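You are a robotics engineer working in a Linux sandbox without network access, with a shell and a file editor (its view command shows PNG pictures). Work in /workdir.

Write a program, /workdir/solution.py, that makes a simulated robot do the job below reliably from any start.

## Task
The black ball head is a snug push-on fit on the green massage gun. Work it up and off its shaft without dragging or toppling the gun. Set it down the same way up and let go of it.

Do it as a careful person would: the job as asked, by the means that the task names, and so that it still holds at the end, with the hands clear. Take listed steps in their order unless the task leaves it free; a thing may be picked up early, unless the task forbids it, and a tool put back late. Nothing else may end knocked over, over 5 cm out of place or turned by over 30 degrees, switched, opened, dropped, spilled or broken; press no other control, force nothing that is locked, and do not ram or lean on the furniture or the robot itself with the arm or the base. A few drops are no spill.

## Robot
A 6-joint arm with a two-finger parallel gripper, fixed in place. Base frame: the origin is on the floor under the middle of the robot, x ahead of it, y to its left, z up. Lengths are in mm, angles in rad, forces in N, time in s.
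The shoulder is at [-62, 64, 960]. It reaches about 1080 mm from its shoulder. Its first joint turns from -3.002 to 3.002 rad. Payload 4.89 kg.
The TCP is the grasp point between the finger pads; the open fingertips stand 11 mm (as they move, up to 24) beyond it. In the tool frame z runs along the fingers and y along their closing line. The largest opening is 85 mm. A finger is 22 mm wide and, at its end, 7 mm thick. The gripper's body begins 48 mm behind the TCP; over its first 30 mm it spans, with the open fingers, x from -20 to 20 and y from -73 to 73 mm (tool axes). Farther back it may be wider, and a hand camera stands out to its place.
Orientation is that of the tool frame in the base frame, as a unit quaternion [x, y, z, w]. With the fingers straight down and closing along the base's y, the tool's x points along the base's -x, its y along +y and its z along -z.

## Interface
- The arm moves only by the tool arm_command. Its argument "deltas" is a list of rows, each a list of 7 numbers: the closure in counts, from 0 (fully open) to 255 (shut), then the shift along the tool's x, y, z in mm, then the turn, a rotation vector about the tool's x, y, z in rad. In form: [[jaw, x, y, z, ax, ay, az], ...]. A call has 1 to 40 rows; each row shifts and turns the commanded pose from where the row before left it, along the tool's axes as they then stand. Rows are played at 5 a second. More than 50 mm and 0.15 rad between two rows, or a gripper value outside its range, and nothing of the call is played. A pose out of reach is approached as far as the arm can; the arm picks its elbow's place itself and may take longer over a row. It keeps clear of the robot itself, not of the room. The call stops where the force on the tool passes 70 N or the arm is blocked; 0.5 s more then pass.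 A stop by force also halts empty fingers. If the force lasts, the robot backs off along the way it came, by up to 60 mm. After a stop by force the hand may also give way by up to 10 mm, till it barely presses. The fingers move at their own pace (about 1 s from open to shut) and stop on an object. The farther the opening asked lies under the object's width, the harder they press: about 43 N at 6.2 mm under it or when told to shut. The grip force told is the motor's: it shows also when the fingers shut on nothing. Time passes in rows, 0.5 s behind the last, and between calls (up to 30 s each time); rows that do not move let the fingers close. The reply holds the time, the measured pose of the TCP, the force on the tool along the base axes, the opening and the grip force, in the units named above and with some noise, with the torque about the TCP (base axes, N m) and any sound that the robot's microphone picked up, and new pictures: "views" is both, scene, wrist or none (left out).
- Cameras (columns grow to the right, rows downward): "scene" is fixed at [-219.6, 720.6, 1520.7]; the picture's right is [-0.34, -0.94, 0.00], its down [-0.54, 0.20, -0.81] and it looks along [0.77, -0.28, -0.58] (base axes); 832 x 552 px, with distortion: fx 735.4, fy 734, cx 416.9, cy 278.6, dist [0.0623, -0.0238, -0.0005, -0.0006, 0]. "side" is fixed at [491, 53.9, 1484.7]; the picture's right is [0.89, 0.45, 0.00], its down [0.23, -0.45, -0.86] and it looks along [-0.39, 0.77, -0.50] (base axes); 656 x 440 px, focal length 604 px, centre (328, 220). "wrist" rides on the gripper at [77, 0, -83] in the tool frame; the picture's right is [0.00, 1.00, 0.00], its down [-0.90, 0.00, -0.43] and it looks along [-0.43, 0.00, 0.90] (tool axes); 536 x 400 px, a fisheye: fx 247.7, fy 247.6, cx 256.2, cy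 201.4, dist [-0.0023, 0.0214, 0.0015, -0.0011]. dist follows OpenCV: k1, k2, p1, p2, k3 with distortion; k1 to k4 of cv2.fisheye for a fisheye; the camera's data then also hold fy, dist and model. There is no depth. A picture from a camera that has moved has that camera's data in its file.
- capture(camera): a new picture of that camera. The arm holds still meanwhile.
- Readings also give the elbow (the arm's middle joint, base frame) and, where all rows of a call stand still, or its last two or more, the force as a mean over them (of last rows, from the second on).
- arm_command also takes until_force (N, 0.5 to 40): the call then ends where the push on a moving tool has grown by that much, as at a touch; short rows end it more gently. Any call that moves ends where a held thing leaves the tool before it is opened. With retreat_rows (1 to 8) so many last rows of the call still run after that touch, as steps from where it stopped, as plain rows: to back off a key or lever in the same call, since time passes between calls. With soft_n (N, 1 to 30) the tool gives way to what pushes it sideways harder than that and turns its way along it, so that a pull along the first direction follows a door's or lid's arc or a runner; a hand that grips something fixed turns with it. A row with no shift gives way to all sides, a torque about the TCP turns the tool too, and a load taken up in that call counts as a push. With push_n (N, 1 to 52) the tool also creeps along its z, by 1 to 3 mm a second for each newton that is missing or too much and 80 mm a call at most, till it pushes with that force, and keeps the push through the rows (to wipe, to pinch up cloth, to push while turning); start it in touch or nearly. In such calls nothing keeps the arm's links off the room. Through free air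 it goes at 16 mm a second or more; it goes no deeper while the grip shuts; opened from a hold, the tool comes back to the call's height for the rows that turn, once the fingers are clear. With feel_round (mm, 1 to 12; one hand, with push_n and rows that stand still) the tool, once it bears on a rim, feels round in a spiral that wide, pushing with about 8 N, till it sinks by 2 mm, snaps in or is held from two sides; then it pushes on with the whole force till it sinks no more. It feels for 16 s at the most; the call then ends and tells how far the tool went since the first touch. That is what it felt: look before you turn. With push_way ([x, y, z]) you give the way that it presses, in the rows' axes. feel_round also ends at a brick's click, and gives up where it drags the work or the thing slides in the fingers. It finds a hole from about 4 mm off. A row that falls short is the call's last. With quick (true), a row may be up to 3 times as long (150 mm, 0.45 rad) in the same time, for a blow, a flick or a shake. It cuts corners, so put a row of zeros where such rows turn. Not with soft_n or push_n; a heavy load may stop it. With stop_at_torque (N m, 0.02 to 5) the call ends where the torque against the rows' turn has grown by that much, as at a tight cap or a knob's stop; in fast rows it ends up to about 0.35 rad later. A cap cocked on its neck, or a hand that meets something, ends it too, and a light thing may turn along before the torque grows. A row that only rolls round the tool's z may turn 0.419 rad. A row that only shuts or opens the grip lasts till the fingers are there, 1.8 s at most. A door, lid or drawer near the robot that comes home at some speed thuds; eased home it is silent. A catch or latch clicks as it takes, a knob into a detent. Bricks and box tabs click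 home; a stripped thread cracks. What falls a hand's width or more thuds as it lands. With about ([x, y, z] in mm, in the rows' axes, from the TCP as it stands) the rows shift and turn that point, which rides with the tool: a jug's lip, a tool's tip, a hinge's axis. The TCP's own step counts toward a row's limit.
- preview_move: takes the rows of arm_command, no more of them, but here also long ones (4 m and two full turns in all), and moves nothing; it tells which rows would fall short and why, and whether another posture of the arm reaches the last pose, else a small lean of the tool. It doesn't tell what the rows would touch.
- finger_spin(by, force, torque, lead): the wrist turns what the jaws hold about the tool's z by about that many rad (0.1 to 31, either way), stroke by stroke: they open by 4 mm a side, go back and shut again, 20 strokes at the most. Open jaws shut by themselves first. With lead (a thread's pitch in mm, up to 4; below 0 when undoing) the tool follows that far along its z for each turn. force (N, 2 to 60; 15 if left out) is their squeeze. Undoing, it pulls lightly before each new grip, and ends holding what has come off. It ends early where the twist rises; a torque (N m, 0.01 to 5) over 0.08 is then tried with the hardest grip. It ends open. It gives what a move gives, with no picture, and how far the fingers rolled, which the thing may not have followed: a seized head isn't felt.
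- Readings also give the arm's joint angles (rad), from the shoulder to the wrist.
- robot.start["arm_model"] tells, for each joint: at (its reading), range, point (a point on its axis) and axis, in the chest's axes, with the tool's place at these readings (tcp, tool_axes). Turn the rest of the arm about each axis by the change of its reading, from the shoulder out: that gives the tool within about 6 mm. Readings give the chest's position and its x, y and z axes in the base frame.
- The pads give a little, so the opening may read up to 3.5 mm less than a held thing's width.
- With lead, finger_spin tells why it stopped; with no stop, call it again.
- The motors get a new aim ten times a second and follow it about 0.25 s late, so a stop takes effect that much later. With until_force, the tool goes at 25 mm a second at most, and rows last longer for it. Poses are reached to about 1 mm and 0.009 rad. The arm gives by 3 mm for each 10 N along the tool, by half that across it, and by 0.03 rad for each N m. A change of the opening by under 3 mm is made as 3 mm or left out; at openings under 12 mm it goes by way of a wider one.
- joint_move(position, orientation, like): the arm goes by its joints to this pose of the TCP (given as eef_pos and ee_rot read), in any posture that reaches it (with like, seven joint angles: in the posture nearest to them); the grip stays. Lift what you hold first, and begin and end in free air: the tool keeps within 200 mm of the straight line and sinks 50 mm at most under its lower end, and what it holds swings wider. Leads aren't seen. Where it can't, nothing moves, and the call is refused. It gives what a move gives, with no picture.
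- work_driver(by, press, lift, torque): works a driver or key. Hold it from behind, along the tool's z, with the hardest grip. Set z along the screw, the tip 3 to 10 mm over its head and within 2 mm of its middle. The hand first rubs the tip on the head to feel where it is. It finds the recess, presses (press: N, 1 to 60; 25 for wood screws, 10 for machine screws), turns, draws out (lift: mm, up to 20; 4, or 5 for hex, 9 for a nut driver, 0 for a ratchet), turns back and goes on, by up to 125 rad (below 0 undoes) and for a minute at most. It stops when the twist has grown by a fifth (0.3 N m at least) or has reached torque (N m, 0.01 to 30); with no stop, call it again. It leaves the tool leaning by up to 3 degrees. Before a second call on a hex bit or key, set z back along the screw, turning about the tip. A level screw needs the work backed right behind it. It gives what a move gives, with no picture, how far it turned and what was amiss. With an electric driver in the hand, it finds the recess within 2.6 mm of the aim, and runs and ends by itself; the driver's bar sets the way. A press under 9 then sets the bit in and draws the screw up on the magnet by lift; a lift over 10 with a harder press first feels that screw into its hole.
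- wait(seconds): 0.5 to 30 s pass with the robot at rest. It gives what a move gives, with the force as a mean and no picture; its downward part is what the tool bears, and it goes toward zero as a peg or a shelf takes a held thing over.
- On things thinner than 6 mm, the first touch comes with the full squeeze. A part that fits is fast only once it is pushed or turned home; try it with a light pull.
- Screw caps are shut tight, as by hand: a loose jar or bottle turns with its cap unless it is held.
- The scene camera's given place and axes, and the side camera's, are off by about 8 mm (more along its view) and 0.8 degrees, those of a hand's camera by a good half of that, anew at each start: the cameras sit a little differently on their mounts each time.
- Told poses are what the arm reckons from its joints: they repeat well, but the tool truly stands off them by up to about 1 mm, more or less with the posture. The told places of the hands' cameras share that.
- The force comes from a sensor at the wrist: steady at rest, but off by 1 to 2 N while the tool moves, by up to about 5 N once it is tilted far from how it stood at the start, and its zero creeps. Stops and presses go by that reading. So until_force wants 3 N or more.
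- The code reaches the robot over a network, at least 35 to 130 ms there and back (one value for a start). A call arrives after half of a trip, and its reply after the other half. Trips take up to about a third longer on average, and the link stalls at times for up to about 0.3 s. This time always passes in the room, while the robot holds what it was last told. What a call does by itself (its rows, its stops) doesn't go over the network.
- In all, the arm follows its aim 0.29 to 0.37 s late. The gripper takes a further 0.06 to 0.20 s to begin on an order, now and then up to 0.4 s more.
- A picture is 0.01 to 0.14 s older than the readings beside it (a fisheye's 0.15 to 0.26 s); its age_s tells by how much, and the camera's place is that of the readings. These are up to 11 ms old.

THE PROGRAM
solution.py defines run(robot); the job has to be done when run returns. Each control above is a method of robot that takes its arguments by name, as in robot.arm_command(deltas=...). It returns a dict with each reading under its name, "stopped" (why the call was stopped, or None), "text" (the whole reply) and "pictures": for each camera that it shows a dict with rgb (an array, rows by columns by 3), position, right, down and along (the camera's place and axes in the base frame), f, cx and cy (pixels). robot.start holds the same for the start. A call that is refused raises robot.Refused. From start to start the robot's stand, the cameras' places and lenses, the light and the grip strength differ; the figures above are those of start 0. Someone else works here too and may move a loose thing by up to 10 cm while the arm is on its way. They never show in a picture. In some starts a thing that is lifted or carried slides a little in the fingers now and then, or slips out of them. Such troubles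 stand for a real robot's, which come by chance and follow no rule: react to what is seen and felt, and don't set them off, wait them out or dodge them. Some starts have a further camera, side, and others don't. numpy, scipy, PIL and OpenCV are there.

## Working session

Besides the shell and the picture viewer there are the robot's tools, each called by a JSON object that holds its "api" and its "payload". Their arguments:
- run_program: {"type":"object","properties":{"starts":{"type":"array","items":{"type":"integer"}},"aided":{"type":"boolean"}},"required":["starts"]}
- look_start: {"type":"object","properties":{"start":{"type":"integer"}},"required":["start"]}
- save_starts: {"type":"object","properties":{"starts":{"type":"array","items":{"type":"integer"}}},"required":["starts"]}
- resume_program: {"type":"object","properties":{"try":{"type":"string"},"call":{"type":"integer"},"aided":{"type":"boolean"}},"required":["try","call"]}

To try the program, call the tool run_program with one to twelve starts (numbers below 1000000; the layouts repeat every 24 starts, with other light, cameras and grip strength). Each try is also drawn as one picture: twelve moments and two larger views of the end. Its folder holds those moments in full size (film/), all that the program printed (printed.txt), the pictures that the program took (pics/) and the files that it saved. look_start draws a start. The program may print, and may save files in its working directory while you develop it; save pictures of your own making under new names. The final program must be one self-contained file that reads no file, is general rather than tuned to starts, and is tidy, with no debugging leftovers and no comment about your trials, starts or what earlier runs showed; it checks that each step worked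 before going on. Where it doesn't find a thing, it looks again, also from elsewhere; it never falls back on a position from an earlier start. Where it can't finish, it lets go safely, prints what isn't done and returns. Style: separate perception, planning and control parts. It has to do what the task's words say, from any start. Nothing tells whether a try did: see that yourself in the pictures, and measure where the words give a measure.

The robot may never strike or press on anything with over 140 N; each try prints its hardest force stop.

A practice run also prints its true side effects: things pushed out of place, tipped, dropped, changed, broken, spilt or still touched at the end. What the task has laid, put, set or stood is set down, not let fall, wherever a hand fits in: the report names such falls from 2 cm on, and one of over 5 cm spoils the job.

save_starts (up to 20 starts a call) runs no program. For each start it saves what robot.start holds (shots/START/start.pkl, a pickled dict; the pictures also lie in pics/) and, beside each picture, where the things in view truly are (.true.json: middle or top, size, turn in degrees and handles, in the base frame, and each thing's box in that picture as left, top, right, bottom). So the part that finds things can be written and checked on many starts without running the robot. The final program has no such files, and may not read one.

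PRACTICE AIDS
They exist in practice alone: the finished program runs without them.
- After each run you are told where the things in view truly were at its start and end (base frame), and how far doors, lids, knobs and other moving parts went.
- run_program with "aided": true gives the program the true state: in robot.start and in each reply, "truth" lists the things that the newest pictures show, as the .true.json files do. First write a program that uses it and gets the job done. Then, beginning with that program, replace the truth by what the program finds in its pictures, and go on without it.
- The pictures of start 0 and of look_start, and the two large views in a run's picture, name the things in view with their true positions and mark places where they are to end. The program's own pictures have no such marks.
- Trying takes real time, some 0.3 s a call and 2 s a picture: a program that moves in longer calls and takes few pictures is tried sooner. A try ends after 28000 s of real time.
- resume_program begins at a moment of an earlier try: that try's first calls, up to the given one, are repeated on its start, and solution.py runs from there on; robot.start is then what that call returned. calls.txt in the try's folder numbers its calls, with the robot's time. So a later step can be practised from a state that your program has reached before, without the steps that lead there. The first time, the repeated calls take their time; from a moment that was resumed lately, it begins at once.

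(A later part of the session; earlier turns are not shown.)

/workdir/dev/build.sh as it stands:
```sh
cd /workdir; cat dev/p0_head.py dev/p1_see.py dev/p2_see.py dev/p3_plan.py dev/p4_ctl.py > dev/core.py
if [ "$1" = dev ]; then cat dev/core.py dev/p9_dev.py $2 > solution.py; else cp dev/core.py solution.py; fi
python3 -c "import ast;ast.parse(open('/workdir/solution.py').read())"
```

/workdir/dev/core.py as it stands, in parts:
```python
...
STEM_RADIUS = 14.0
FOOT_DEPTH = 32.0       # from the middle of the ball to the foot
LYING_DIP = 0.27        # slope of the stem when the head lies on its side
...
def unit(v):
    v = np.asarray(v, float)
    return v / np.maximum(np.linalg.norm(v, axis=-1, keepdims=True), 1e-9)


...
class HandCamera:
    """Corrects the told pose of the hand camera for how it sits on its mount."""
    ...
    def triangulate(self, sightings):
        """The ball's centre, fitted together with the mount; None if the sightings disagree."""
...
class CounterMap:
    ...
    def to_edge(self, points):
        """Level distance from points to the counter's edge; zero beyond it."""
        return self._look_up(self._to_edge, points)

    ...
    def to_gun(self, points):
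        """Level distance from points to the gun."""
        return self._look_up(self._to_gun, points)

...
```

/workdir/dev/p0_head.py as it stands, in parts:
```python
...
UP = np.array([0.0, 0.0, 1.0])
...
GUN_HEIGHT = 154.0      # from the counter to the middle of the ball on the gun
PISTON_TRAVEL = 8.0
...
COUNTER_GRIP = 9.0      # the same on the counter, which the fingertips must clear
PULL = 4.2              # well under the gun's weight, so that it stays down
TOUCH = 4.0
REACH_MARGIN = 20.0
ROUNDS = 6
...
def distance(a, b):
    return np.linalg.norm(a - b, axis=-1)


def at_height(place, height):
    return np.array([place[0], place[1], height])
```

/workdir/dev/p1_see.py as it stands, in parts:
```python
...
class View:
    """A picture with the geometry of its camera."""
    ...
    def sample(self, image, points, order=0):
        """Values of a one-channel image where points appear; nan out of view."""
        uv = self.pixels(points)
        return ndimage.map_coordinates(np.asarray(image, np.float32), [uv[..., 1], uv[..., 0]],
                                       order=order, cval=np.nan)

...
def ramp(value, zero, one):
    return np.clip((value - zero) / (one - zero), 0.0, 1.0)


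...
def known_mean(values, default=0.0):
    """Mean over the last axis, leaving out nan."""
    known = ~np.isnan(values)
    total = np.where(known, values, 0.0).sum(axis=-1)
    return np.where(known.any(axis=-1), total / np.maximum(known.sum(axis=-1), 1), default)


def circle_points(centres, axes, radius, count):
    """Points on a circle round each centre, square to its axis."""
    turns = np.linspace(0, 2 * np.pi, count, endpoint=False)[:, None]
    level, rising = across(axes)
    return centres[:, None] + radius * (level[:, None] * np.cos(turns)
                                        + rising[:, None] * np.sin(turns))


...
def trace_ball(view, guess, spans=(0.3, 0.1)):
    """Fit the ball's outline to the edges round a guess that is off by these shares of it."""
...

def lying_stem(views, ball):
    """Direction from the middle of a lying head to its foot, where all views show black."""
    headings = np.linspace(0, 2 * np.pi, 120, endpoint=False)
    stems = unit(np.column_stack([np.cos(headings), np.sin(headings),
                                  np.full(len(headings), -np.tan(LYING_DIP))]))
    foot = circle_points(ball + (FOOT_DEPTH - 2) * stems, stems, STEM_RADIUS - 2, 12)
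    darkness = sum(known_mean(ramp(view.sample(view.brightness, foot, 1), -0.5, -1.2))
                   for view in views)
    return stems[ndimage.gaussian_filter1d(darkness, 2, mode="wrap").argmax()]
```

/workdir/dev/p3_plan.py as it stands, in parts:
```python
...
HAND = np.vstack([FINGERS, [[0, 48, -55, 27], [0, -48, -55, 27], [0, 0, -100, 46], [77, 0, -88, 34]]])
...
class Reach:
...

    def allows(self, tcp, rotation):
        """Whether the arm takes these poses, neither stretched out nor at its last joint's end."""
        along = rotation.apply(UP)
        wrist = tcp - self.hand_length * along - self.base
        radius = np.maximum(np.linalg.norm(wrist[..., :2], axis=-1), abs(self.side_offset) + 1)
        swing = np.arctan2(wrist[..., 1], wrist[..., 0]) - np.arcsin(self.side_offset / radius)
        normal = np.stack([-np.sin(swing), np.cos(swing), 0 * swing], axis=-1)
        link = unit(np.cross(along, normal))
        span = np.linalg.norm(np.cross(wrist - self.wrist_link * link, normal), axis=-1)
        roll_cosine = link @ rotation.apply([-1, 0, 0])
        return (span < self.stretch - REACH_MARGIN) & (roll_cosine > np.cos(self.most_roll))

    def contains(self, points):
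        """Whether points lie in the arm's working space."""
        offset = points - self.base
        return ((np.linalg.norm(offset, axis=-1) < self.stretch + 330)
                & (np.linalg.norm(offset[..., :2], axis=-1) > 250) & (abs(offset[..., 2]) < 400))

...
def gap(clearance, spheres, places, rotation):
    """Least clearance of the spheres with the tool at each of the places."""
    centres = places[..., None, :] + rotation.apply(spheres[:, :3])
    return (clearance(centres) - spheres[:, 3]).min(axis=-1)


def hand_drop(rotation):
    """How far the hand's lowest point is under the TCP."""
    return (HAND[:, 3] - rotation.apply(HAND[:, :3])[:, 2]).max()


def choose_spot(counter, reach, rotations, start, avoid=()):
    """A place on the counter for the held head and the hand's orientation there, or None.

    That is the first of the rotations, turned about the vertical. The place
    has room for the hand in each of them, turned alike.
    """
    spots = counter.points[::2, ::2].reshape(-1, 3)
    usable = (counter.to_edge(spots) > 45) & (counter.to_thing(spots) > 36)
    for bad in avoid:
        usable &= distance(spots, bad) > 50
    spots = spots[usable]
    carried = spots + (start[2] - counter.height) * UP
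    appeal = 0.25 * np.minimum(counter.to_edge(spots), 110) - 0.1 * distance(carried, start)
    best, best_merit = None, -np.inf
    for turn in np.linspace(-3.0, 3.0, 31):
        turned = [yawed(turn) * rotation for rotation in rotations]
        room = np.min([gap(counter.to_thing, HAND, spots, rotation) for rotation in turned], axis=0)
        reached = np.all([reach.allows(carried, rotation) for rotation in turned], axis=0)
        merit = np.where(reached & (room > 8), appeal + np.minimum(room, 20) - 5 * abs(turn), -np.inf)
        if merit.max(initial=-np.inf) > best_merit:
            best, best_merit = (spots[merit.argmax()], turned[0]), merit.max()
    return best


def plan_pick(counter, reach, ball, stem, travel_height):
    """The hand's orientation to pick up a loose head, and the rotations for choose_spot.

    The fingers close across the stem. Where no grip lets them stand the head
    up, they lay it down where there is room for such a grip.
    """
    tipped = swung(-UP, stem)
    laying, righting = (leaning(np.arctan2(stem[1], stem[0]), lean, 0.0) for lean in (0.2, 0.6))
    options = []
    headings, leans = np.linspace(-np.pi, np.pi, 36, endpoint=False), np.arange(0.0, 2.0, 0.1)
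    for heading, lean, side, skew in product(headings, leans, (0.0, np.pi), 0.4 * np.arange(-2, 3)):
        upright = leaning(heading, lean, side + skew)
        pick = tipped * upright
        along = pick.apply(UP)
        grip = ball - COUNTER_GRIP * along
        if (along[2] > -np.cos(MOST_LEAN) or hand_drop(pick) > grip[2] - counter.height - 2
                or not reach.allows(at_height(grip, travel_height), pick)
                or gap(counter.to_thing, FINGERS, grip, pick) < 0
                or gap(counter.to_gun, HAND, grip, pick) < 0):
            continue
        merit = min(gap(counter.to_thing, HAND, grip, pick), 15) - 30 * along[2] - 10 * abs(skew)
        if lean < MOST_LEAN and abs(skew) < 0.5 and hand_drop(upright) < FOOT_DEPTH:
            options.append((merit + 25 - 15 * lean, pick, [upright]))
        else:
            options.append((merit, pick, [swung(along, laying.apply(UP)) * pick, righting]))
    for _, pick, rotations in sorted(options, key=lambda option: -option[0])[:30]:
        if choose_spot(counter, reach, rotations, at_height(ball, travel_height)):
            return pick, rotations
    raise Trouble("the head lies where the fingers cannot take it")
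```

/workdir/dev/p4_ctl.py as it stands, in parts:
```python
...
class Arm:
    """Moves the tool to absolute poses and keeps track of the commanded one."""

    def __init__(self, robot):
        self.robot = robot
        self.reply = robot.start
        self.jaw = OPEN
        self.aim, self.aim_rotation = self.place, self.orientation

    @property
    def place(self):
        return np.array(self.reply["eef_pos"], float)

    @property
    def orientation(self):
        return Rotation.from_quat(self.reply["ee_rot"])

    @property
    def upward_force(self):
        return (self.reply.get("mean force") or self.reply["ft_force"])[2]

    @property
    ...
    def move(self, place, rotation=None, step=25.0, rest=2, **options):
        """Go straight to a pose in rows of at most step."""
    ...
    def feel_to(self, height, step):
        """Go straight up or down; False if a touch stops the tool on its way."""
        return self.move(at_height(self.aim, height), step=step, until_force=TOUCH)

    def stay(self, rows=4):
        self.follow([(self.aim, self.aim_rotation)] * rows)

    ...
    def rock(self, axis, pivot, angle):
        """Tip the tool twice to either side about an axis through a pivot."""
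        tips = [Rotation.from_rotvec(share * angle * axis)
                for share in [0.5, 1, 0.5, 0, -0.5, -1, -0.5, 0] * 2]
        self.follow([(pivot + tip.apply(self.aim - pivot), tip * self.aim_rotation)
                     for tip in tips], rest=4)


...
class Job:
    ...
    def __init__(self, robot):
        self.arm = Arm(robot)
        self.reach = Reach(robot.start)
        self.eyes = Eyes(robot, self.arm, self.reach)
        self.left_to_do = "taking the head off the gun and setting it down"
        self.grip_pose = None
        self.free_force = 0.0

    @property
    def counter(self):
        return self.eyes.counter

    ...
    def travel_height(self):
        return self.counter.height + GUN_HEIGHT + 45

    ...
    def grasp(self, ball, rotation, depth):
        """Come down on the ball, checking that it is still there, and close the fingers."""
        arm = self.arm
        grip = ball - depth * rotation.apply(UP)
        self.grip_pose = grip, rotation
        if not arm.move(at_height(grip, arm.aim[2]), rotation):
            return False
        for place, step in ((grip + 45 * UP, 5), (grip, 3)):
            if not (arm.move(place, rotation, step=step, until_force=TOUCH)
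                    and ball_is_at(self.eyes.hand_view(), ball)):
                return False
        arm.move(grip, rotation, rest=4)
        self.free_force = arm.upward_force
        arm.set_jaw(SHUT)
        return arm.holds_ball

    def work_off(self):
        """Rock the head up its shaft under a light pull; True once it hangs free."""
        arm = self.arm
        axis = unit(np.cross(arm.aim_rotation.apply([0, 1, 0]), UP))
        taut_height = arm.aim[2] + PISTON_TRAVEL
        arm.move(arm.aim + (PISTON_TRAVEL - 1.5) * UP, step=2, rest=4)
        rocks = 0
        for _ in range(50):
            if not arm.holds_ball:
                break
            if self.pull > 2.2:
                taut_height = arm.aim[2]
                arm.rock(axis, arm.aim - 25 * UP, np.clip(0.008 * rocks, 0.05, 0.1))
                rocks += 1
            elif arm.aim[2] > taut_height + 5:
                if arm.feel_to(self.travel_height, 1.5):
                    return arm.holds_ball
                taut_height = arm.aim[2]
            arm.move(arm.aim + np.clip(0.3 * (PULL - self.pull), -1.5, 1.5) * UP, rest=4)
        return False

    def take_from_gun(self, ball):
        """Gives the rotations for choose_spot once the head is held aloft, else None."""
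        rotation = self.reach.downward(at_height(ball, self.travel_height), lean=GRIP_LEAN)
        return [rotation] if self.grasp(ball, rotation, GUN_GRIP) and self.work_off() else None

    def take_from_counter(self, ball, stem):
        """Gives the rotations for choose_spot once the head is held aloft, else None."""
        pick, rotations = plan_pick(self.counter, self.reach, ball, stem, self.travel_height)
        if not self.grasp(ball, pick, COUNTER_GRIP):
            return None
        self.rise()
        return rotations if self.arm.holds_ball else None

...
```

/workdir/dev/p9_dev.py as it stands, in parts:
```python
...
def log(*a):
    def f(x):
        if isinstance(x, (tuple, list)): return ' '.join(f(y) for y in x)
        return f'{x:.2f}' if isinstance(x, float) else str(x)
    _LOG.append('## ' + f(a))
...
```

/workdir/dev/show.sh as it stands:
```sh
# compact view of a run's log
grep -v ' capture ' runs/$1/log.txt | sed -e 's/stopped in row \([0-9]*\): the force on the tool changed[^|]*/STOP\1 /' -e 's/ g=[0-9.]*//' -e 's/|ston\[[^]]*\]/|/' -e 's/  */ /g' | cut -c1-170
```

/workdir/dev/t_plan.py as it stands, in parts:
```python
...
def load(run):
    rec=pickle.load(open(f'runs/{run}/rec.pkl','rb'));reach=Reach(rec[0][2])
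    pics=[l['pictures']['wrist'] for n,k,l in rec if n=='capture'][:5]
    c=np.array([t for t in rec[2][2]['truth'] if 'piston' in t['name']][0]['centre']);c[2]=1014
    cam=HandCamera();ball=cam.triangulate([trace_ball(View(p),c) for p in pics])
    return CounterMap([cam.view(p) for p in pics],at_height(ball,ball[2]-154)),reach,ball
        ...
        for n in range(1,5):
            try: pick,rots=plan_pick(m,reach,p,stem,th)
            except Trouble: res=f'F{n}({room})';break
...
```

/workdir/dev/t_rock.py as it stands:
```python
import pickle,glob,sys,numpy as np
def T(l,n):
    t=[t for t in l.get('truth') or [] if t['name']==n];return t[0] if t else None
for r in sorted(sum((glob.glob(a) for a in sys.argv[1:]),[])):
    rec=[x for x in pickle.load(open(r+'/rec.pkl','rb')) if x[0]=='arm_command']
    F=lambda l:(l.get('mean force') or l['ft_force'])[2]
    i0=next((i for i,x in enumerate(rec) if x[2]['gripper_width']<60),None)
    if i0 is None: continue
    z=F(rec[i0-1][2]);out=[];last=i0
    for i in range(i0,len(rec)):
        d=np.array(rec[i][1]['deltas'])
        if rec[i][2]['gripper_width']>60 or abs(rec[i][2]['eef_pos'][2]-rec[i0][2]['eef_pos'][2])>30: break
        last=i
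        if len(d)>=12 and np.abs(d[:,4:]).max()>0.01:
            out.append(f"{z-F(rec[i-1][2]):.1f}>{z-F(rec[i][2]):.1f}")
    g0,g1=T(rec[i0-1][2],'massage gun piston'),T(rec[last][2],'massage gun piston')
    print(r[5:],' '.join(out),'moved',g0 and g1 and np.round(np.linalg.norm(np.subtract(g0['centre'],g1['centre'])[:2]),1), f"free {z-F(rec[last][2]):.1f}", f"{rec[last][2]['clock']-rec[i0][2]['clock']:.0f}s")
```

View /workdir/dev/a.png

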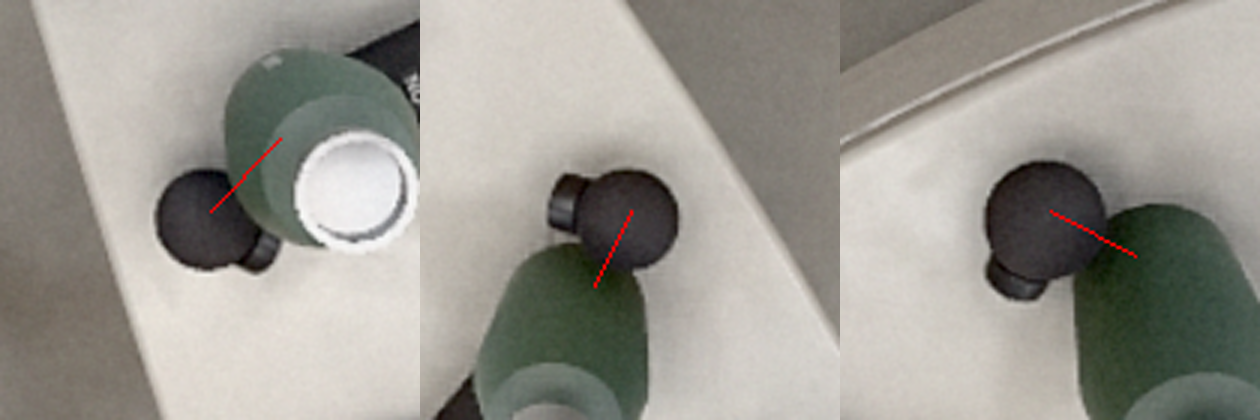

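```bash
cd /workdir && cp dev/p4_ctl.py dev/old/p4_ctl_c.py && python3 - <<'E'
def rep(a,b):
    global s
    assert s.count(a)==1,a
    s=s.replace(a,b)
s=open('dev/p1_see.py').read()
a=s.index('def lying_stem')
s=s[:a]+'''def lying_stem(views, ball):
    """Direction from the middle of a lying head to its foot, where the black ends in all views."""
    headings = np.linspace(0, 2 * np.pi, 120, endpoint=False)
    stems = unit(np.column_stack([np.cos(headings), np.sin(headings),
                                  np.full(len(headings), -np.tan(LYING_DIP))]))

    def blackness(depth):
        ring = circle_points(ball + depth * stems, stems, STEM_RADIUS - 2, 12)
        return sum(known_mean(view.sample(view.black * ramp(view.brightness, -0.5, -1.2), ring, 1))
                   for view in views)

    fit = blackness(FOOT_DEPTH - 2) - 0.7 * blackness(FOOT_DEPTH + 14)
    return stems[ndimage.gaussian_filter1d(fit, 2, mode="wrap").argmax()]


'''
open('dev/p1_see.py','w').write(s)
E
sh dev/build.sh dev; cat > dev/t_stem.py <<'E'
import sys,glob,re
sys.argv=['x'];sys.path.insert(0,'dev')
from t_plan import *
for r in sorted(glob.glob('runs/01*')):
    L=open(r+'/log.txt').read().split('\n');rec=None
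    for i,t in enumerate(L):
        if t.startswith('## lying_stem'):
            rec=rec or pickle.load(open(r+'/rec.pkl','rb'))
            ball=np.array(re.findall(r'-?[\d.]+',L[i-1])[:3],float)
            caps=[int(x.split()[0]) for x in L[:i] if ' capture ' in x][-3:]
            pics=[rec[c][2]['pictures']['wrist'] for c in caps]
            cam=HandCamera();ss=[trace_ball(View(p),ball) for p in pics];b=cam.triangulate([s for s in ss if s])
            if b is None: print(r,'skip');continue
            st=lying_stem([cam.view(p) for p in pics],b)
            tr=np.array([t for t in rec[caps[-1]][2]['truth'] if t['name']=='ball massage head'][0]['centre'])-ball
            print(r,t[3:],'new',round(np.degrees(np.arctan2(st[1],st[0]))),'true~',round(np.degrees(np.arctan2(tr[1],tr[0]))))
E
python3 dev/t_stem.py
```

```text
runs/011_start24 lying_stem 132.00 new 132 true~ 127
runs/011_start25 lying_stem -75.00 new -75 true~ -77
runs/011_start26 lying_stem 168.00 new 171 true~ 180
runs/011_start26 lying_stem 36.00 new 36 true~ 28
runs/011_start26 lying_stem 42.00 new 45 true~ 38
runs/011_start26 lying_stem 45.00 new 51 true~ 37
runs/011_start26 lying_stem 66.00 new 69 true~ 60
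runs/011_start27 lying_stem 111.00 new 111 true~ 109
runs/011_start27 lying_stem 90.00 new 90 true~ 93
runs/013_start25 lying_stem -123.00 new -126 true~ -125
runs/013_start26 lying_stem 81.00 new 81 true~ 79
runs/013_start27 lying_stem -114.00 new -114 true~ -111
runs/013_start27 lying_stem 33.00 new 33 true~ 29
runs/014_start29 lying_stem 123.00 new 51 true~ 37
runs/014_start29 lying_stem 114.00 new 51 true~ 34
runs/014_start29 lying_stem 99.00 new 48 true~ 47
runs/014_start29 lying_stem 99.00 new 96 true~ 93
runs/014_start31 lying_stem 180.00 new 177 true~ 175
runs/014_start31 lying_stem 66.00 new 66 true~ 61
runs/014_start32 lying_stem 162.00 new 126 true~ 128
runs/014_start33 lying_stem 45.00 new -99 true~ -86
runs/014_start33 lying_stem 51.00 new 51 true~ 47
```

```bash
cd /workdir && python3 - <<'E'
def rep(a,b):
    global s
    assert s.count(a)==1,a
    s=s.replace(a,b)
s=open('dev/p3_plan.py').read()
a=s.index('    def allows(');b=s.index('    def contains')
s=s[:a]+'''    def _wrist(self, tcp, rotation):
        """Where the wrist's link starts, its direction, and the normal of the arm's plane."""
        along = rotation.apply(UP)
        wrist = tcp - self.hand_length * along - self.base
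        radius = np.maximum(np.linalg.norm(wrist[..., :2], axis=-1), abs(self.side_offset) + 1)
        swing = np.arctan2(wrist[..., 1], wrist[..., 0]) - np.arcsin(self.side_offset / radius)
        normal = np.stack([-np.sin(swing), np.cos(swing), 0 * swing], axis=-1)
        link = unit(np.cross(along, normal))
        return self.base + wrist - self.wrist_link * link, link, normal

    def wrist_housings(self, tcp, rotation):
        bend, _, normal = self._wrist(tcp, rotation)
        return np.array([bend, bend - self.side_offset * normal])

    def allows(self, tcp, rotation):
        """Whether the arm takes these poses, neither stretched out nor at its last joint's end."""
        bend, link, normal = self._wrist(tcp, rotation)
        span = np.linalg.norm(np.cross(bend - self.base, normal), axis=-1)
        roll_cosine = link @ rotation.apply([-1, 0, 0])
        return (span < self.stretch - REACH_MARGIN) & (roll_cosine > np.cos(self.most_roll))

'''+s[b:]
rep('''def hand_drop(rotation):''','''def wrist_is_clear(counter, reach, tcp, rotation):
    """Whether the arm's wrist, which a leaning hand brings low, keeps off the gun."""
    housings = reach.wrist_housings(tcp, rotation)
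    return np.all((housings[..., 2] > counter.height + TRAVEL_HEIGHT)
                  | (counter.to_gun(housings) > WRIST_RADIUS), axis=0)


def hand_drop(rotation):''')
rep('''        reached = np.all([reach.allows(carried, rotation) for rotation in turned], axis=0)
''','''        reached = np.all([reach.allows(carried, rotation)
                          & wrist_is_clear(counter, reach, spots + FOOT_DEPTH * UP, rotation)
                          for rotation in turned], axis=0)
''')
rep('''                or gap(counter.to_gun, HAND, grip, pick) < 0):''','''                or gap(counter.to_gun, HAND, grip, pick) < 0
                or not wrist_is_clear(counter, reach, grip, pick)):''')
rep("spots + (start[2] - counter.height) * UP","spots + TRAVEL_HEIGHT * UP")
rep("0.25 * np.minimum(counter.to_edge(spots), 110) - 0.1 * distance(carried, start)","0.4 * np.minimum(counter.to_edge(spots), 110) - 0.1 * distance(spots[:, :2], start[:2])")
rep("def plan_pick(counter, reach, ball, stem, travel_height):","def plan_pick(counter, reach, ball, stem):")
rep("at_height(grip, travel_height)","at_height(grip, counter.height + TRAVEL_HEIGHT)")
rep("at_height(ball, travel_height)","ball")
open('dev/p3_plan.py','w').write(s)

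s=open('dev/p0_head.py').read()
rep('''PULL = 4.2              # well under the gun's weight, so that it stays down
TOUCH = 4.0
''','''TRAVEL_HEIGHT = 199.0   # over the counter; the held head clears the gun there
PULL = 1.9              # well under the gun's weight, so that it stays down
PULL_LEEWAY = 0.8
TOUCH = 4.0
WRIST_RADIUS = 60.0
''')
open('dev/p0_head.py','w').write(s)

s=open('dev/p4_ctl.py').read()
rep('''        self.free_force = 0.0
''','')
rep('''    @property
    def pull(self):
        return self.free_force - self.arm.upward_force

''','')
rep("self.counter.height + GUN_HEIGHT + 45","self.counter.height + TRAVEL_HEIGHT")
rep('''        arm.move(grip, rotation, rest=4)
        self.free_force = arm.upward_force
''','''        arm.move(grip, rotation)
''')
rep("ball, stem, self.travel_height)","ball, stem)")
rep('''    def stay(self, rows=4):''','''    def force_at(self, height):
        """Ease up or down to a height and give the upward force felt at rest there."""
        self.move(at_height(self.aim, height), step=2, rest=4)
        return self.upward_force

    def stay(self, rows=4):''')
a=s.index('    def work_off');b=s.index('    def take_from_gun')
s=s[:a]+'''    def work_off(self):
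        """Rock the head up its shaft under a light pull; True once it hangs free.

        The pull counts from the force felt with the gun's piston short of its stop.
        """
        arm = self.arm
        axis, angle = unit(np.cross(arm.aim_rotation.apply([0, 1, 0]), UP)), 0.05
        taut_height = arm.aim[2] + PISTON_TRAVEL
        slack_force = arm.force_at(taut_height - 2)
        for _ in range(90):
            if not arm.holds_ball:
                break
            pull = slack_force - arm.upward_force
            if abs(pull - PULL) < PULL_LEEWAY:
                taut_height = arm.aim[2]
                arm.rock(axis, arm.aim - 25 * UP, angle)
                if slack_force - arm.upward_force > pull - 0.3:
                    angle = min(angle + 0.01, 0.1)
                    slack_force = arm.force_at(taut_height - 2.5)
            elif pull < PULL and arm.aim[2] > taut_height + 5:
                if arm.feel_to(self.travel_height, 1.5):
                    return arm.holds_ball
                taut_height = arm.aim[2]
            else:
                arm.force_at(arm.aim[2] + np.clip(0.3 * (PULL - pull), -1.5, 1.5))
        return False

'''+s[b:]
open('dev/p4_ctl.py','w').write(s)
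s=open('dev/t_plan.py').read()
rep("plan_pick(m,reach,p,stem,th)","plan_pick(m,reach,p,stem)")
open('dev/t_plan.py','w').write(s)
E
sh dev/build.sh dev; python3 dev/t_plan.py 15 013_start26 013_start27 014_start28 014_start29 014_start32 014_start33
```

```text
013_start26 spot [  72.  -32. -154.] [56.1] 21.145496840124096
1 2 2 2 1 2 2 2 2 1 1 1 1 2 2 0.6s
013_start27 spot [ 176.   80. -154.] [188.] 20.44132446734062
2 1 2 2 2 1 2 2 2 2 2 2 2 2 2 0.7sTraceback (most recent call last):
  File "/workdir/dev/t_plan.py", line 12, in <module>
    m,reach,gun=load(run);th=m.height+199;rng=np.random.default_rng(0);out=[];t=time.time()
                ~~~~^^^^^
  File "/workdir/dev/t_plan.py", line 6, in load
    pics=[l['pictures']['wrist'] for n,k,l in rec if n=='capture'][:5]
          ~~~~~~~~~~~~~^^^^^^^^^
KeyError: 'wrist'
```

```bash
cd /workdir && sed -i "s/if n=='capture'\]\[:5\]/if n=='capture' and 'wrist' in l['pictures']][:5]/" dev/t_plan.py; python3 dev/t_plan.py 12 014_start28 014_start29 014_start32 014_start33 014_start30 014_start31 010_start14 010_start21 010_start22 013_start25
```

```text
014_start28 spot [  64.  -48. -154.] [52.] 19.346481603323184
2 2 1 1 1 2 2 2 2 1 2 2 0.5s
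014_start29 spot [  72.  -48. -154.] [48.] 19.703654587562426
2 2 1 1 1 2 2 2 2 2 1 1 0.5s
014_start32 spot [ 120.  -48. -154.] [62.1] 18.630331091043182
2 F1(29,86) 2 2 2 2 2 2 2 2 2 2 0.6s
014_start33 spot [ 184.   32. -154.] [180.] 20.75483658125455
2 1 1 2 2 2 2 2 2 2 2 2 0.6s
014_start30 spot [ 184.   48. -154.] [180.] 19.885518523682954
2 1 1 2 2 2 2 1 2 2 2 2 0.6s
014_start31 spot [ 192.   64. -154.] [172.] 19.740095975120965
F1(48,48) 1 2 2 2 2 2 2 2 F1(25,25) F1(36,97) 2 0.6s
010_start14 spot [ 192.   40. -154.] [172.] 22.429250902240746
2 1 1 2 2 2 2 1 2 2 2 2 0.6s
010_start21 spot [ 192.   64. -154.] [172.] 22.005551166158412
2 1 2 2 2 2 2 2 2 F1(21,21) F1(34,101) 2 0.6s
010_start22 spot [  56.  -56. -154.] [48.] 19.813936802256237
2 1 2 2 2 2 2 1 2 2 2 1 0.6s
013_start25 spot [ 168.   32. -154.] [196.] 9.5180642759166
F1(39,39) 1 2 2 2 1 1 2 F1(21,168) 2 1 F1(36,36) 0.5s
```

{"api": "run_program", "payload": {"starts": [27,33,13,22,28,20], "aided": true}}

```text
start 27: the program ran to its end; ended at 139 s after 60 calls; force stops 0; side effects: none; picture: runs/015_start27/film.png
truly, at the start (base frame, mm): massage gun piston middle [182.0, 738.0, 978.0], slid to -0.0 (shut 0.0, open 8.0)
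truly, at the end (base frame, mm): massage gun piston middle [182.0, 736.0, 978.0], slid to -0.0 (shut 0.0, open 8.0); ball massage head middle [358.0, 816.0, 887.0], turned -61.0 degrees; blackened candle bulb middle [505.0, 754.0, 978.0], turned -39.0 degrees; candle bulb middle [558.0, 821.0, 1008.0], turned -39.0 degrees; massage gun power switch middle [208.0, 797.0, 917.0], turned to -0.0 degrees (shut 0.0, open 36.0); right candle middle [505.0, 754.0, 925.0], turned to -0.0 degrees (shut -6.0, open 6.0); spare candle bulb middle [433.0, 908.0, 887.0], turned -39.0 degrees; window candle bridge power switch middle [508.0, 809.0, 902.0], turned to -0.0 degrees (shut 0.0, open 36.0); middle candle middle [558.0, 821.0, 940.0], turned to -0.0 degrees (shut -6.0, open 6.0); massage gun middle [202.0, 782.0, 915.0], turned 157.0 degrees; spare candle bulb middle [458.0, 939.0, 887.0], turned -39.0 degrees; spare bulb tray middle [446.0, 923.0, 867.0], turned -129.0 degrees; massage gun charger middle [379.0, 631.0, 868.0], turned -129.0 degrees; window candle bridge middle [549.0, 828.0, 875.0], turned -129.0 degrees; golf ball washer crank middle [295.0, 1026.0, 897.0], turned to 0.0 degrees (shut 0.0, open 360.0); candle bulb middle [611.0, 887.0, 978.0], turned -39.0 degrees
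truly, parts that move: massage gun piston slides from 0 (shut) to 8 (open) mm: -0 at the start, -0 to 8 on the way, -0 at the end; massage gun power switch turns from 0 (shut) to 36 (open) degrees: -0 at the start, -0 to -0 on the way, -0 at the end; right candle turns from -6 (shut) to 6 (open) degrees: -0 at the start, -0 to -0 on the way, -0 at the end; golf ball washer crank turns from 0 (shut) to 360 (open) degrees: 0 at the start, 0 to 0 on the way, 0 at the end; window candle bridge power switch turns from 0 (shut) to 36 (open) degrees: -0 at the start, -0 to -0 on the way, -0 at the end; middle candle turns from -6 (shut) to 6 (open) degrees: -0 at the start, -0 to -0 on the way, -0 at the end
Done: the head is off the gun and stands upright on the counter.

start 33: the program ran to its end; ended at 138 s after 58 calls; force stops 0; side effects: none; picture: runs/015_start33/film.png
truly, at the start (base frame, mm): massage gun piston middle [365.0, 689.0, 978.0], slid to -0.0 (shut 0.0, open 8.0); ball massage head middle [365.0, 689.0, 1009.0], turned -52.0 degrees; massage gun charger plug middle [645.0, 476.0, 975.0], turned -142.0 degrees; massage gun charger middle [532.0, 540.0, 868.0], turned -142.0 degrees
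truly, at the end (base frame, mm): massage gun piston middle [364.0, 687.0, 978.0], slid to -0.0 (shut 0.0, open 8.0); ball massage head middle [543.0, 717.0, 887.0], turned -74.0 degrees; blackened candle bulb middle [683.0, 630.0, 978.0], turned -52.0 degrees; massage gun power switch middle [403.0, 741.0, 917.0], turned to -0.0 degrees (shut 0.0, open 36.0); candle bulb middle [750.0, 683.0, 1008.0], turned -52.0 degrees; right candle middle [683.0, 630.0, 925.0], turned to -0.0 degrees (shut -6.0, open 6.0); spare candle bulb middle [648.0, 796.0, 887.0], turned -52.0 degrees; window candle bridge power switch middle [699.0, 683.0, 902.0], turned to -0.0 degrees (shut 0.0, open 36.0); massage gun middle [393.0, 728.0, 915.0], turned 144.0 degrees; middle candle middle [750.0, 683.0, 940.0], turned to -0.0 degrees (shut -6.0, open 6.0); spare candle bulb middle [680.0, 821.0, 887.0], turned -52.0 degrees; spare bulb tray middle [664.0, 809.0, 867.0], turned -142.0 degrees; massage gun charger middle [532.0, 540.0, 868.0], turned -142.0 degrees; massage gun charger plug middle [645.0, 476.0, 975.0], turned -142.0 degrees; window candle bridge middle [743.0, 692.0, 875.0], turned -142.0 degrees; golf ball washer crank middle [541.0, 943.0, 897.0], turned to 0.0 degrees (shut 0.0, open 360.0)
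truly, parts that move: massage gun piston slides from 0 (shut) to 8 (open) mm: -0 at the start, -0 to 8 on the way, -0 at the end; massage gun power switch turns from 0 (shut) to 36 (open) degrees: -0 at the start, -0 to -0 on the way, -0 at the end; right candle turns from -6 (shut) to 6 (open) degrees: -0 at the start, -0 to -0 on the way, -0 at the end; golf ball washer crank turns from 0 (shut) to 360 (open) degrees: 0 at the start, 0 to 0 on the way, 0 at the end; window candle bridge power switch turns from 0 (shut) to 36 (open) degrees: -0 at the start, -0 to -0 on the way, -0 at the end; middle candle turns from -6 (shut) to 6 (open) degrees: -0 at the start, -0 to -0 on the way, -0 at the end
Done: the head is off the gun and stands upright on the counter.

start 13: the program ran to its end; ended at 144 s after 62 calls; force stops 0; side effects: none; picture: runs/015_start13/film.png
truly, at the start (base frame, mm): massage gun piston middle [373.0, 714.0, 978.0], slid to -0.0 (shut 0.0, open 8.0); ball massage head middle [373.0, 714.0, 1009.0], turned -2.0 degrees; flat massage head middle [212.0, 688.0, 877.0], turned -2.0 degrees; bullet massage head middle [152.0, 710.0, 884.0], turned -2.0 degrees; massage gun middle [361.0, 763.0, 915.0], turned -167.0 degrees; massage gun power switch middle [357.0, 778.0, 917.0], turned to -0.0 degrees (shut 0.0, open 36.0); dead battery tub middle [156.0, 840.0, 887.0], turned -92.0 degrees
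truly, at the end (base frame, mm): massage gun piston middle [373.0, 711.0, 978.0], slid to -0.0 (shut 0.0, open 8.0); ball massage head middle [436.0, 665.0, 887.0], turned 56.0 degrees; massage gun middle [362.0, 761.0, 915.0], turned -167.0 degrees; massage gun power switch middle [359.0, 776.0, 917.0], turned to -0.0 degrees (shut 0.0, open 36.0); massage gun charger middle [594.0, 747.0, 868.0], turned -92.0 degrees; flat massage head middle [212.0, 688.0, 877.0], turned -2.0 degrees; massage gun charger plug middle [716.0, 793.0, 975.0], turned -92.0 degrees; blackened candle bulb middle [621.0, 921.0, 978.0], turned -2.0 degrees; massage gun charger cord middle [697.0, 768.0, 887.0]; bullet massage head middle [152.0, 710.0, 884.0], turned -2.0 degrees; right candle middle [621.0, 921.0, 925.0], turned to -0.0 degrees (shut -6.0, open 6.0); window candle bridge power switch middle [590.0, 967.0, 902.0], turned to -0.0 degrees (shut 0.0, open 36.0); dead battery tub middle [156.0, 840.0, 887.0], turned -92.0 degrees; spare candle bulb middle [471.0, 1001.0, 887.0], turned -2.0 degrees; candle bulb middle [623.0, 1006.0, 1008.0], turned -2.0 degrees; middle candle middle [623.0, 1006.0, 940.0], turned to -0.0 degrees (shut -6.0, open 6.0)
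truly, parts that move: massage gun piston slides from 0 (shut) to 8 (open) mm: -0 at the start, -0 to 8 on the way, -0 at the end; massage gun power switch turns from 0 (shut) to 36 (open) degrees: -0 at the start, -0 to -0 on the way, -0 at the end; right candle turns from -6 (shut) to 6 (open) degrees: -0 at the start, -0 to -0 on the way, -0 at the end; golf ball washer crank turns from 0 (shut) to 360 (open) degrees: 0 at the start, 0 to 0 on the way, 0 at the end; window candle bridge power switch turns from 0 (shut) to 36 (open) degrees: -0 at the start, -0 to -0 on the way, -0 at the end; middle candle turns from -6 (shut) to 6 (open) degrees: -0 at the start, -0 to -0 on the way, -0 at the end
Done: the head is off the gun and stands upright on the counter.

start 22: the program ran to its end; ended at 152 s after 65 calls; force stops 0; side effects: none; picture: runs/015_start22/film.png
truly, at the start (base frame, mm): massage gun piston middle [464.0, 631.0, 978.0], slid to -0.0 (shut 0.0, open 8.0); bullet massage head middle [244.0, 645.0, 884.0], turned -6.0 degrees; flat massage head middle [302.0, 619.0, 877.0], turned -6.0 degrees; ball massage head middle [464.0, 631.0, 1009.0], turned -6.0 degrees; dead battery tub middle [258.0, 774.0, 887.0], turned -96.0 degrees; massage gun middle [456.0, 681.0, 915.0], turned -171.0 degrees; massage gun power switch middle [454.0, 696.0, 917.0], turned to -0.0 degrees (shut 0.0, open 36.0)
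truly, at the end (base frame, mm): massage gun piston middle [464.0, 631.0, 978.0], slid to -0.0 (shut 0.0, open 8.0); ball massage head middle [531.0, 583.0, 887.0], turned 85.0 degrees; massage gun middle [456.0, 681.0, 915.0], turned -172.0 degrees; massage gun power switch middle [454.0, 696.0, 917.0], turned to -0.0 degrees (shut 0.0, open 36.0); massage gun charger middle [687.0, 647.0, 868.0], turned -96.0 degrees; flat massage head middle [302.0, 619.0, 877.0], turned -6.0 degrees; massage gun charger plug middle [812.0, 684.0, 975.0], turned -96.0 degrees; blackened candle bulb middle [728.0, 819.0, 978.0], turned -6.0 degrees; massage gun charger cord middle [791.0, 661.0, 887.0]; right candle middle [728.0, 819.0, 925.0], turned to -0.0 degrees (shut -6.0, open 6.0); bullet massage head middle [244.0, 645.0, 884.0], turned -6.0 degrees; window candle bridge power switch middle [701.0, 867.0, 902.0], turned to -0.0 degrees (shut 0.0, open 36.0); spare candle bulb middle [585.0, 910.0, 887.0], turned -6.0 degrees; dead battery tub middle [258.0, 774.0, 887.0], turned -96.0 degrees; candle bulb middle [737.0, 903.0, 1008.0], turned -6.0 degrees; middle candle middle [737.0, 903.0, 940.0], turned to -0.0 degrees (shut -6.0, open 6.0)
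truly, parts that move: massage gun piston slides from 0 (shut) to 8 (open) mm: -0 at the start, -0 to 8 on the way, -0 at the end; massage gun power switch turns from 0 (shut) to 36 (open) degrees: -0 at the start, -0 to -0 on the way, -0 at the end; right candle turns from -6 (shut) to 6 (open) degrees: -0 at the start, -0 to -0 on the way, -0 at the end; golf ball washer crank turns from 0 (shut) to 360 (open) degrees: 0 at the start, 0 to 0 on the way, 0 at the end; window candle bridge power switch turns from 0 (shut) to 36 (open) degrees: -0 at the start, -0 to -0 on the way, -0 at the end; middle candle turns from -6 (shut) to 6 (open) degrees: -0 at the start, -0 to -0 on the way, -0 at the end
Done: the head is off the gun and stands upright on the counter.

start 28: the program ran to its end; ended at 149 s after 64 calls; force stops 0; side effects: none; picture: runs/015_start28/film.png
truly, at the start (base frame, mm): massage gun piston middle [379.0, 705.0, 978.0], slid to -0.0 (shut 0.0, open 8.0); bullet massage head middle [159.0, 705.0, 884.0], turned -2.0 degrees; flat massage head middle [218.0, 682.0, 877.0], turned -2.0 degrees
truly, at the end (base frame, mm): massage gun piston middle [379.0, 705.0, 978.0], slid to -0.0 (shut 0.0, open 8.0); ball massage head middle [443.0, 657.0, 887.0], turned 66.0 degrees; massage gun middle [368.0, 754.0, 915.0], turned -168.0 degrees; massage gun power switch middle [365.0, 769.0, 917.0], turned to -0.0 degrees (shut 0.0, open 36.0); massage gun charger middle [600.0, 736.0, 868.0], turned -92.0 degrees; flat massage head middle [218.0, 682.0, 877.0], turned -2.0 degrees; massage gun charger plug middle [723.0, 780.0, 975.0], turned -92.0 degrees; blackened candle bulb middle [630.0, 910.0, 978.0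], turned -2.0 degrees; massage gun charger cord middle [704.0, 756.0, 887.0]; right candle middle [630.0, 910.0, 925.0], turned to -0.0 degrees (shut -6.0, open 6.0); bullet massage head middle [159.0, 705.0, 884.0], turned -2.0 degrees; window candle bridge power switch middle [600.0, 956.0, 902.0], turned to -0.0 degrees (shut 0.0, open 36.0); dead battery tub middle [164.0, 835.0, 887.0], turned -92.0 degrees; spare candle bulb middle [481.0, 991.0, 887.0], turned -2.0 degrees; candle bulb middle [634.0, 994.0, 1008.0], turned -2.0 degrees; middle candle middle [634.0, 994.0, 940.0], turned to -0.0 degrees (shut -6.0, open 6.0)
truly, parts that move: massage gun piston slides from 0 (shut) to 8 (open) mm: -0 at the start, -0 to 8 on the way, -0 at the end; massage gun power switch turns from 0 (shut) to 36 (open) degrees: -0 at the start, -0 to -0 on the way, -0 at the end; right candle turns from -6 (shut) to 6 (open) degrees: -0 at the start, -0 to -0 on the way, -0 at the end; golf ball washer crank turns from 0 (shut) to 360 (open) degrees: 0 at the start, 0 to 0 on the way, 0 at the end; window candle bridge power switch turns from 0 (shut) to 36 (open) degrees: -0 at the start, -0 to -0 on the way, -0 at the end; middle candle turns from -6 (shut) to 6 (open) degrees: -0 at the start, -0 to -0 on the way, -0 at the end
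Done: the head is off the gun and stands upright on the counter.

start 20: the program ran to its end; ended at 134 s after 58 calls; force stops 0; side effects: none; picture: runs/015_start20/film.png
truly, at the start (base frame, mm): massage gun piston middle [243.0, 760.0, 978.0], slid to -0.0 (shut 0.0, open 8.0); ball massage head middle [243.0, 760.0, 1009.0], turned -47.0 degrees; massage gun charger plug middle [541.0, 571.0, 975.0], turned -137.0 degrees; massage gun charger middle [422.0, 626.0, 868.0], turned -137.0 degrees
truly, at the end (base frame, mm): massage gun piston middle [243.0, 760.0, 978.0], slid to -0.0 (shut 0.0, open 8.0); ball massage head middle [427.0, 824.0, 887.0], turned -70.0 degrees; blackened candle bulb middle [566.0, 729.0, 978.0], turned -47.0 degrees; massage gun power switch middle [278.0, 816.0, 917.0], turned to -0.0 degrees (shut 0.0, open 36.0); candle bulb middle [628.0, 786.0, 1008.0], turned -47.0 degrees; spare candle bulb middle [518.0, 891.0, 887.0], turned -47.0 degrees; right candle middle [566.0, 729.0, 925.0], turned to -0.0 degrees (shut -6.0, open 6.0); window candle bridge power switch middle [577.0, 783.0, 902.0], turned to -0.0 degrees (shut 0.0, open 36.0); spare candle bulb middle [547.0, 918.0, 887.0], turned -47.0 degrees; massage gun middle [269.0, 803.0, 915.0], turned 148.0 degrees; middle candle middle [628.0, 786.0, 940.0], turned to -0.0 degrees (shut -6.0, open 6.0); spare bulb tray middle [532.0, 905.0, 867.0], turned -137.0 degrees; golf ball washer crank middle [398.0, 1029.0, 897.0], turned to 0.0 degrees (shut 0.0, open 360.0); window candle bridge middle [620.0, 795.0, 875.0], turned -137.0 degrees; candle bulb middle [690.0, 844.0, 978.0], turned -47.0 degrees; massage gun charger middle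 [422.0, 626.0, 868.0], turned -137.0 degrees
truly, parts that move: massage gun piston slides from 0 (shut) to 8 (open) mm: -0 at the start, -0 to 8 on the way, -0 at the end; massage gun power switch turns from 0 (shut) to 36 (open) degrees: -0 at the start, -0 to -0 on the way, -0 at the end; right candle turns from -6 (shut) to 6 (open) degrees: -0 at the start, -0 to -0 on the way, -0 at the end; golf ball washer crank turns from 0 (shut) to 360 (open) degrees: 0 at the start, 0 to 0 on the way, 0 at the end; window candle bridge power switch turns from 0 (shut) to 36 (open) degrees: -0 at the start, -0 to -0 on the way, -0 at the end; middle candle turns from -6 (shut) to 6 (open) degrees: -0 at the start, -0 to -0 on the way, -0 at the end
Done: the head is off the gun and stands upright on the counter.
```

```bash
cd /workdir && python3 dev/t_rock.py 'runs/015*'; for r in runs/015_start*; do grep -E "^## least_squares" $r/log.txt | tr -d '[]' | awk '{z[NR]=$5} END {print z[1], z[NR], z[NR]-z[1]+154}'; done; sh dev/show.sh 015_start13 | sed -n '16,52p' | grep -v '## rock' | cut -c1-130; sh dev/build.sh; awk 'length>100 {print FILENAME": "FNR": "length}' dev/p[0-4]*.py; wc -l solution.py; python3 -m pyflakes solution.py 2>&1 | head
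```

```text
015_start13 2.7>2.4 3.1>1.5 2.9>1.9 3.3>1.8 3.0>1.1 3.1>1.1 moved 3.0 free 1.0 66s
015_start20 3.2>0.6 3.7>0.9 2.8>0.4 moved 0.0 free 0.2 53s
015_start22 3.0>1.1 2.5>2.4 1.9>0.8 2.1>0.7 2.2>0.2 moved 0.0 free 0.5 70s
015_start27 2.3>1.5 3.2>0.8 2.2>1.3 3.0>0.5 moved 2.0 free 0.5 59s
015_start28 2.6>1.8 3.2>1.4 2.7>2.4 3.4>1.1 3.4>1.1 moved 0.0 free 1.4 68s
015_start33 2.7>1.1 2.3>1.1 3.1>0.9 2.4>1.0 moved 2.2 free 0.4 55s
1014.6 891.4 30.8
1013.4 891.1 31.7
1013.1 891. 31.9
1012.3 892.1 33.8
1014.6 891.4 30.8
1016.3 894.3 32
## ball_is_at True 0.82 0.30 0.24
 14 arm18 t=26.1 p=[372.8,713.2,1018.6] F=[0.18,0.72,0.73] w=85.2 |n-0.0 |head[373,714,1009]y-2t0 | gun[361,763,915]y-167t0 
## ball_is_at True 0.83 0.73 0.65
 16 arm3 t=27.6 p=[371.0,712.1,1018.3] F=[0.43,-0.5,0.14] w=85.2 |n-0.0 |head[373,714,1009]y-2t0 | gun[361,763,915]y-167t0 
 17 arm8 t=30.6 p=[371.3,711.9,1018.6] F=[0.95,-0.82,0.14] w=43.6 |n-0.0 |head[372,714,1009]y-2t0 | gun[361,763,915]y-167t0 
 18 arm8 t=32.9 p=[371.3,711.9,1024.0] F=[0.46,-0.4,-1.21] w=43.6 |n5.4 |head[372,714,1015]y-2t0 | gun[361,763,915]y-167t0 
 19 arm5 t=34.6 p=[371.3,711.9,1024.9] F=[0.56,-0.45,-1.25] w=43.6 |n6.2 |head[372,714,1016]y-2t0 | gun[361,763,915]y-167t0 
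 20 arm5 t=36.3 p=[371.3,711.9,1024.9] F=[0.58,-0.44,-1.15] w=43.6 |n6.2 |head[373,714,1016]y-2t0 | gun[361,763,915]y-167t0 
 21 arm5 t=38.0 p=[371.3,712.0,1025.6] F=[0.72,-0.83,-1.17] w=43.6 |n7.0 |head[373,714,1016]y-2t0 | gun[361,763,915]y-167t0 
 22 arm5 t=39.7 p=[371.6,712.2,1026.3] F=[0.62,-0.61,-1.29] w=43.6 |n7.8 |head[373,714,1017]y-2t0 | gun[361,763,915]y-167t0 
 23 arm5 t=41.4 p=[371.6,712.3,1026.5] F=[0.55,-0.49,-2.57] w=43.6 |n8.0 |head[373,714,1017]y-2t0 | gun[361,763,915]y-167t0 
 24 arm20 t=46.1 p=[371.6,712.0,1027.2] F=[0.6,-0.81,-2.24] w=43.6 |n8.0 |head[372,714,1018]y-2t1 | gun[361,762,915]y-167t0 
 25 arm5 t=47.8 p=[371.6,712.1,1027.2] F=[0.86,-0.73,-2.92] w=43.6 |n8.0 |head[373,714,1018]y-2t1 | gun[361,762,915]y-167t0 
 26 arm20 t=52.5 p=[371.7,711.7,1027.5] F=[-0.05,-0.8,-1.36] w=43.6 |n7.7 |head[373,714,1018]y-2t1 | gun[361,762,915]y-167t0 
 27 arm5 t=54.2 p=[371.3,711.9,1027.6] F=[0.12,-0.49,-2.8] w=43.6 |n8.0 |head[373,714,1019]y-2t1 | gun[361,762,915]y-167t0 
 28 arm20 t=58.9 p=[371.6,712.0,1027.9] F=[-0.4,-0.35,-1.72] w=43.6 |n7.9 |head[373,714,1019]y-1t1 | gun[361,762,915]y-167t0 
 29 arm5 t=60.6 p=[371.6,712.1,1028.1] F=[-0.34,-0.31,-3.16] w=43.6 |n8.0 |head[373,714,1019]y-1t1 | gun[361,762,915]y-167t0 
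 30 arm20 t=65.3 p=[371.5,711.5,1028.6] F=[0.29,-1.07,-1.62] w=43.6 |n7.6 |head[373,713,1019]y-2t1 | gun[361,762,915]y-167t0 
 31 arm5 t=67.0 p=[371.5,711.5,1028.6] F=[0.47,-1.23,-1.54] w=43.6 |n7.6 |head[373,713,1019]y-2t1 | gun[361,762,915]y-167t0 
 32 arm5 t=68.7 p=[371.4,712.3,1029.0] F=[0.29,-1.13,-2.82] w=43.6 |n8.0 |head[372,714,1020]y-2t2 | gun[361,762,915]y-167t0 
 33 arm20 t=73.4 p=[371.3,711.8,1029.2] F=[0.46,-1.39,-0.93] w=43.6 |n7.7 |head[372,714,1020]y-2t2 | gun[361,762,915]y-167t0 
 34 arm5 t=75.1 p=[371.5,711.8,1029.5] F=[0.49,-0.99,-2.06] w=43.6 |n8.0 |head[373,714,1020]y-2t2 | gun[361,762,915]y-167t0 
 35 arm5 t=76.8 p=[371.5,712.0,1029.7] F=[0.11,-0.66,-2.98] w=43.6 |n8.0 |head[373,714,1021]y-2t2 | gun[361,762,915]y-167t0 
 36 arm20 t=81.5 p=[371.7,712.0,1030.9] F=[0.11,-0.43,-0.99] w=43.6 |n-0.0 |head[373,714,1022]y-2t2 | gun[362,761,915]y-167t0 
 37 arm5 t=83.2 p=[371.6,712.0,1031.6] F=[0.08,-0.57,-0.95] w=43.6 |n-0.0 |head[373,714,1023]y-2t2 | gun[362,761,915]y-167t0 
 38 arm5 t=84.9 p=[371.6,712.0,1031.6] F=[0.04,-0.56,-0.95] w=43.6 |n-0.0 |head[373,714,1023]y-2t2 | gun[362,761,915]y-167t0 
 39 arm5 t=86.6 p=[371.7,712.0,1032.6] F=[-0.04,-0.66,-1.58] w=43.6 |n-0.0 |head[373,714,1023]y-2t2 | gun[362,761,915]y-167t0 
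 40 arm5 t=88.2 p=[371.8,712.0,1032.6] F=[-0.05,-0.65,-1.62] w=43.6 |n-0.0 |head[373,714,1023]y-2t2 | gun[362,761,915]y-167t0 
 41 arm5 t=89.9 p=[371.7,712.1,1033.6] F=[-0.35,-0.45,-1.41] w=43.6 |n-0.0 |head[373,714,1024]y-2t2 | gun[362,761,915]y-167t0 
 42 arm5 t=91.6 p=[371.8,712.1,1033.6] F=[-0.35,-0.42,-1.46] w=43.6 |n-0.0 |head[373,714,1024]y-2t2 | gun[362,761,915]y-167t0 
 43 arm5 t=93.3 p=[371.8,711.9,1034.5] F=[-0.3,-0.25,-0.84] w=43.6 |n-0.0 |head[373,714,1025]y-2t2 | gun[362,761,915]y-167t0 
dev/p2_see.py: 62: 102
dev/p2_see.py: 63: 103
dev/p2_see.py: 74: 105
dev/p3_plan.py: 8: 102
dev/p3_plan.py: 120: 102
dev/p4_ctl.py: 38: 103
dev/p4_ctl.py: 52: 103
dev/p4_ctl.py: 138: 107
dev/p4_ctl.py: 303: 102
900 solution.py
python3.13: No module named pyflakes
```

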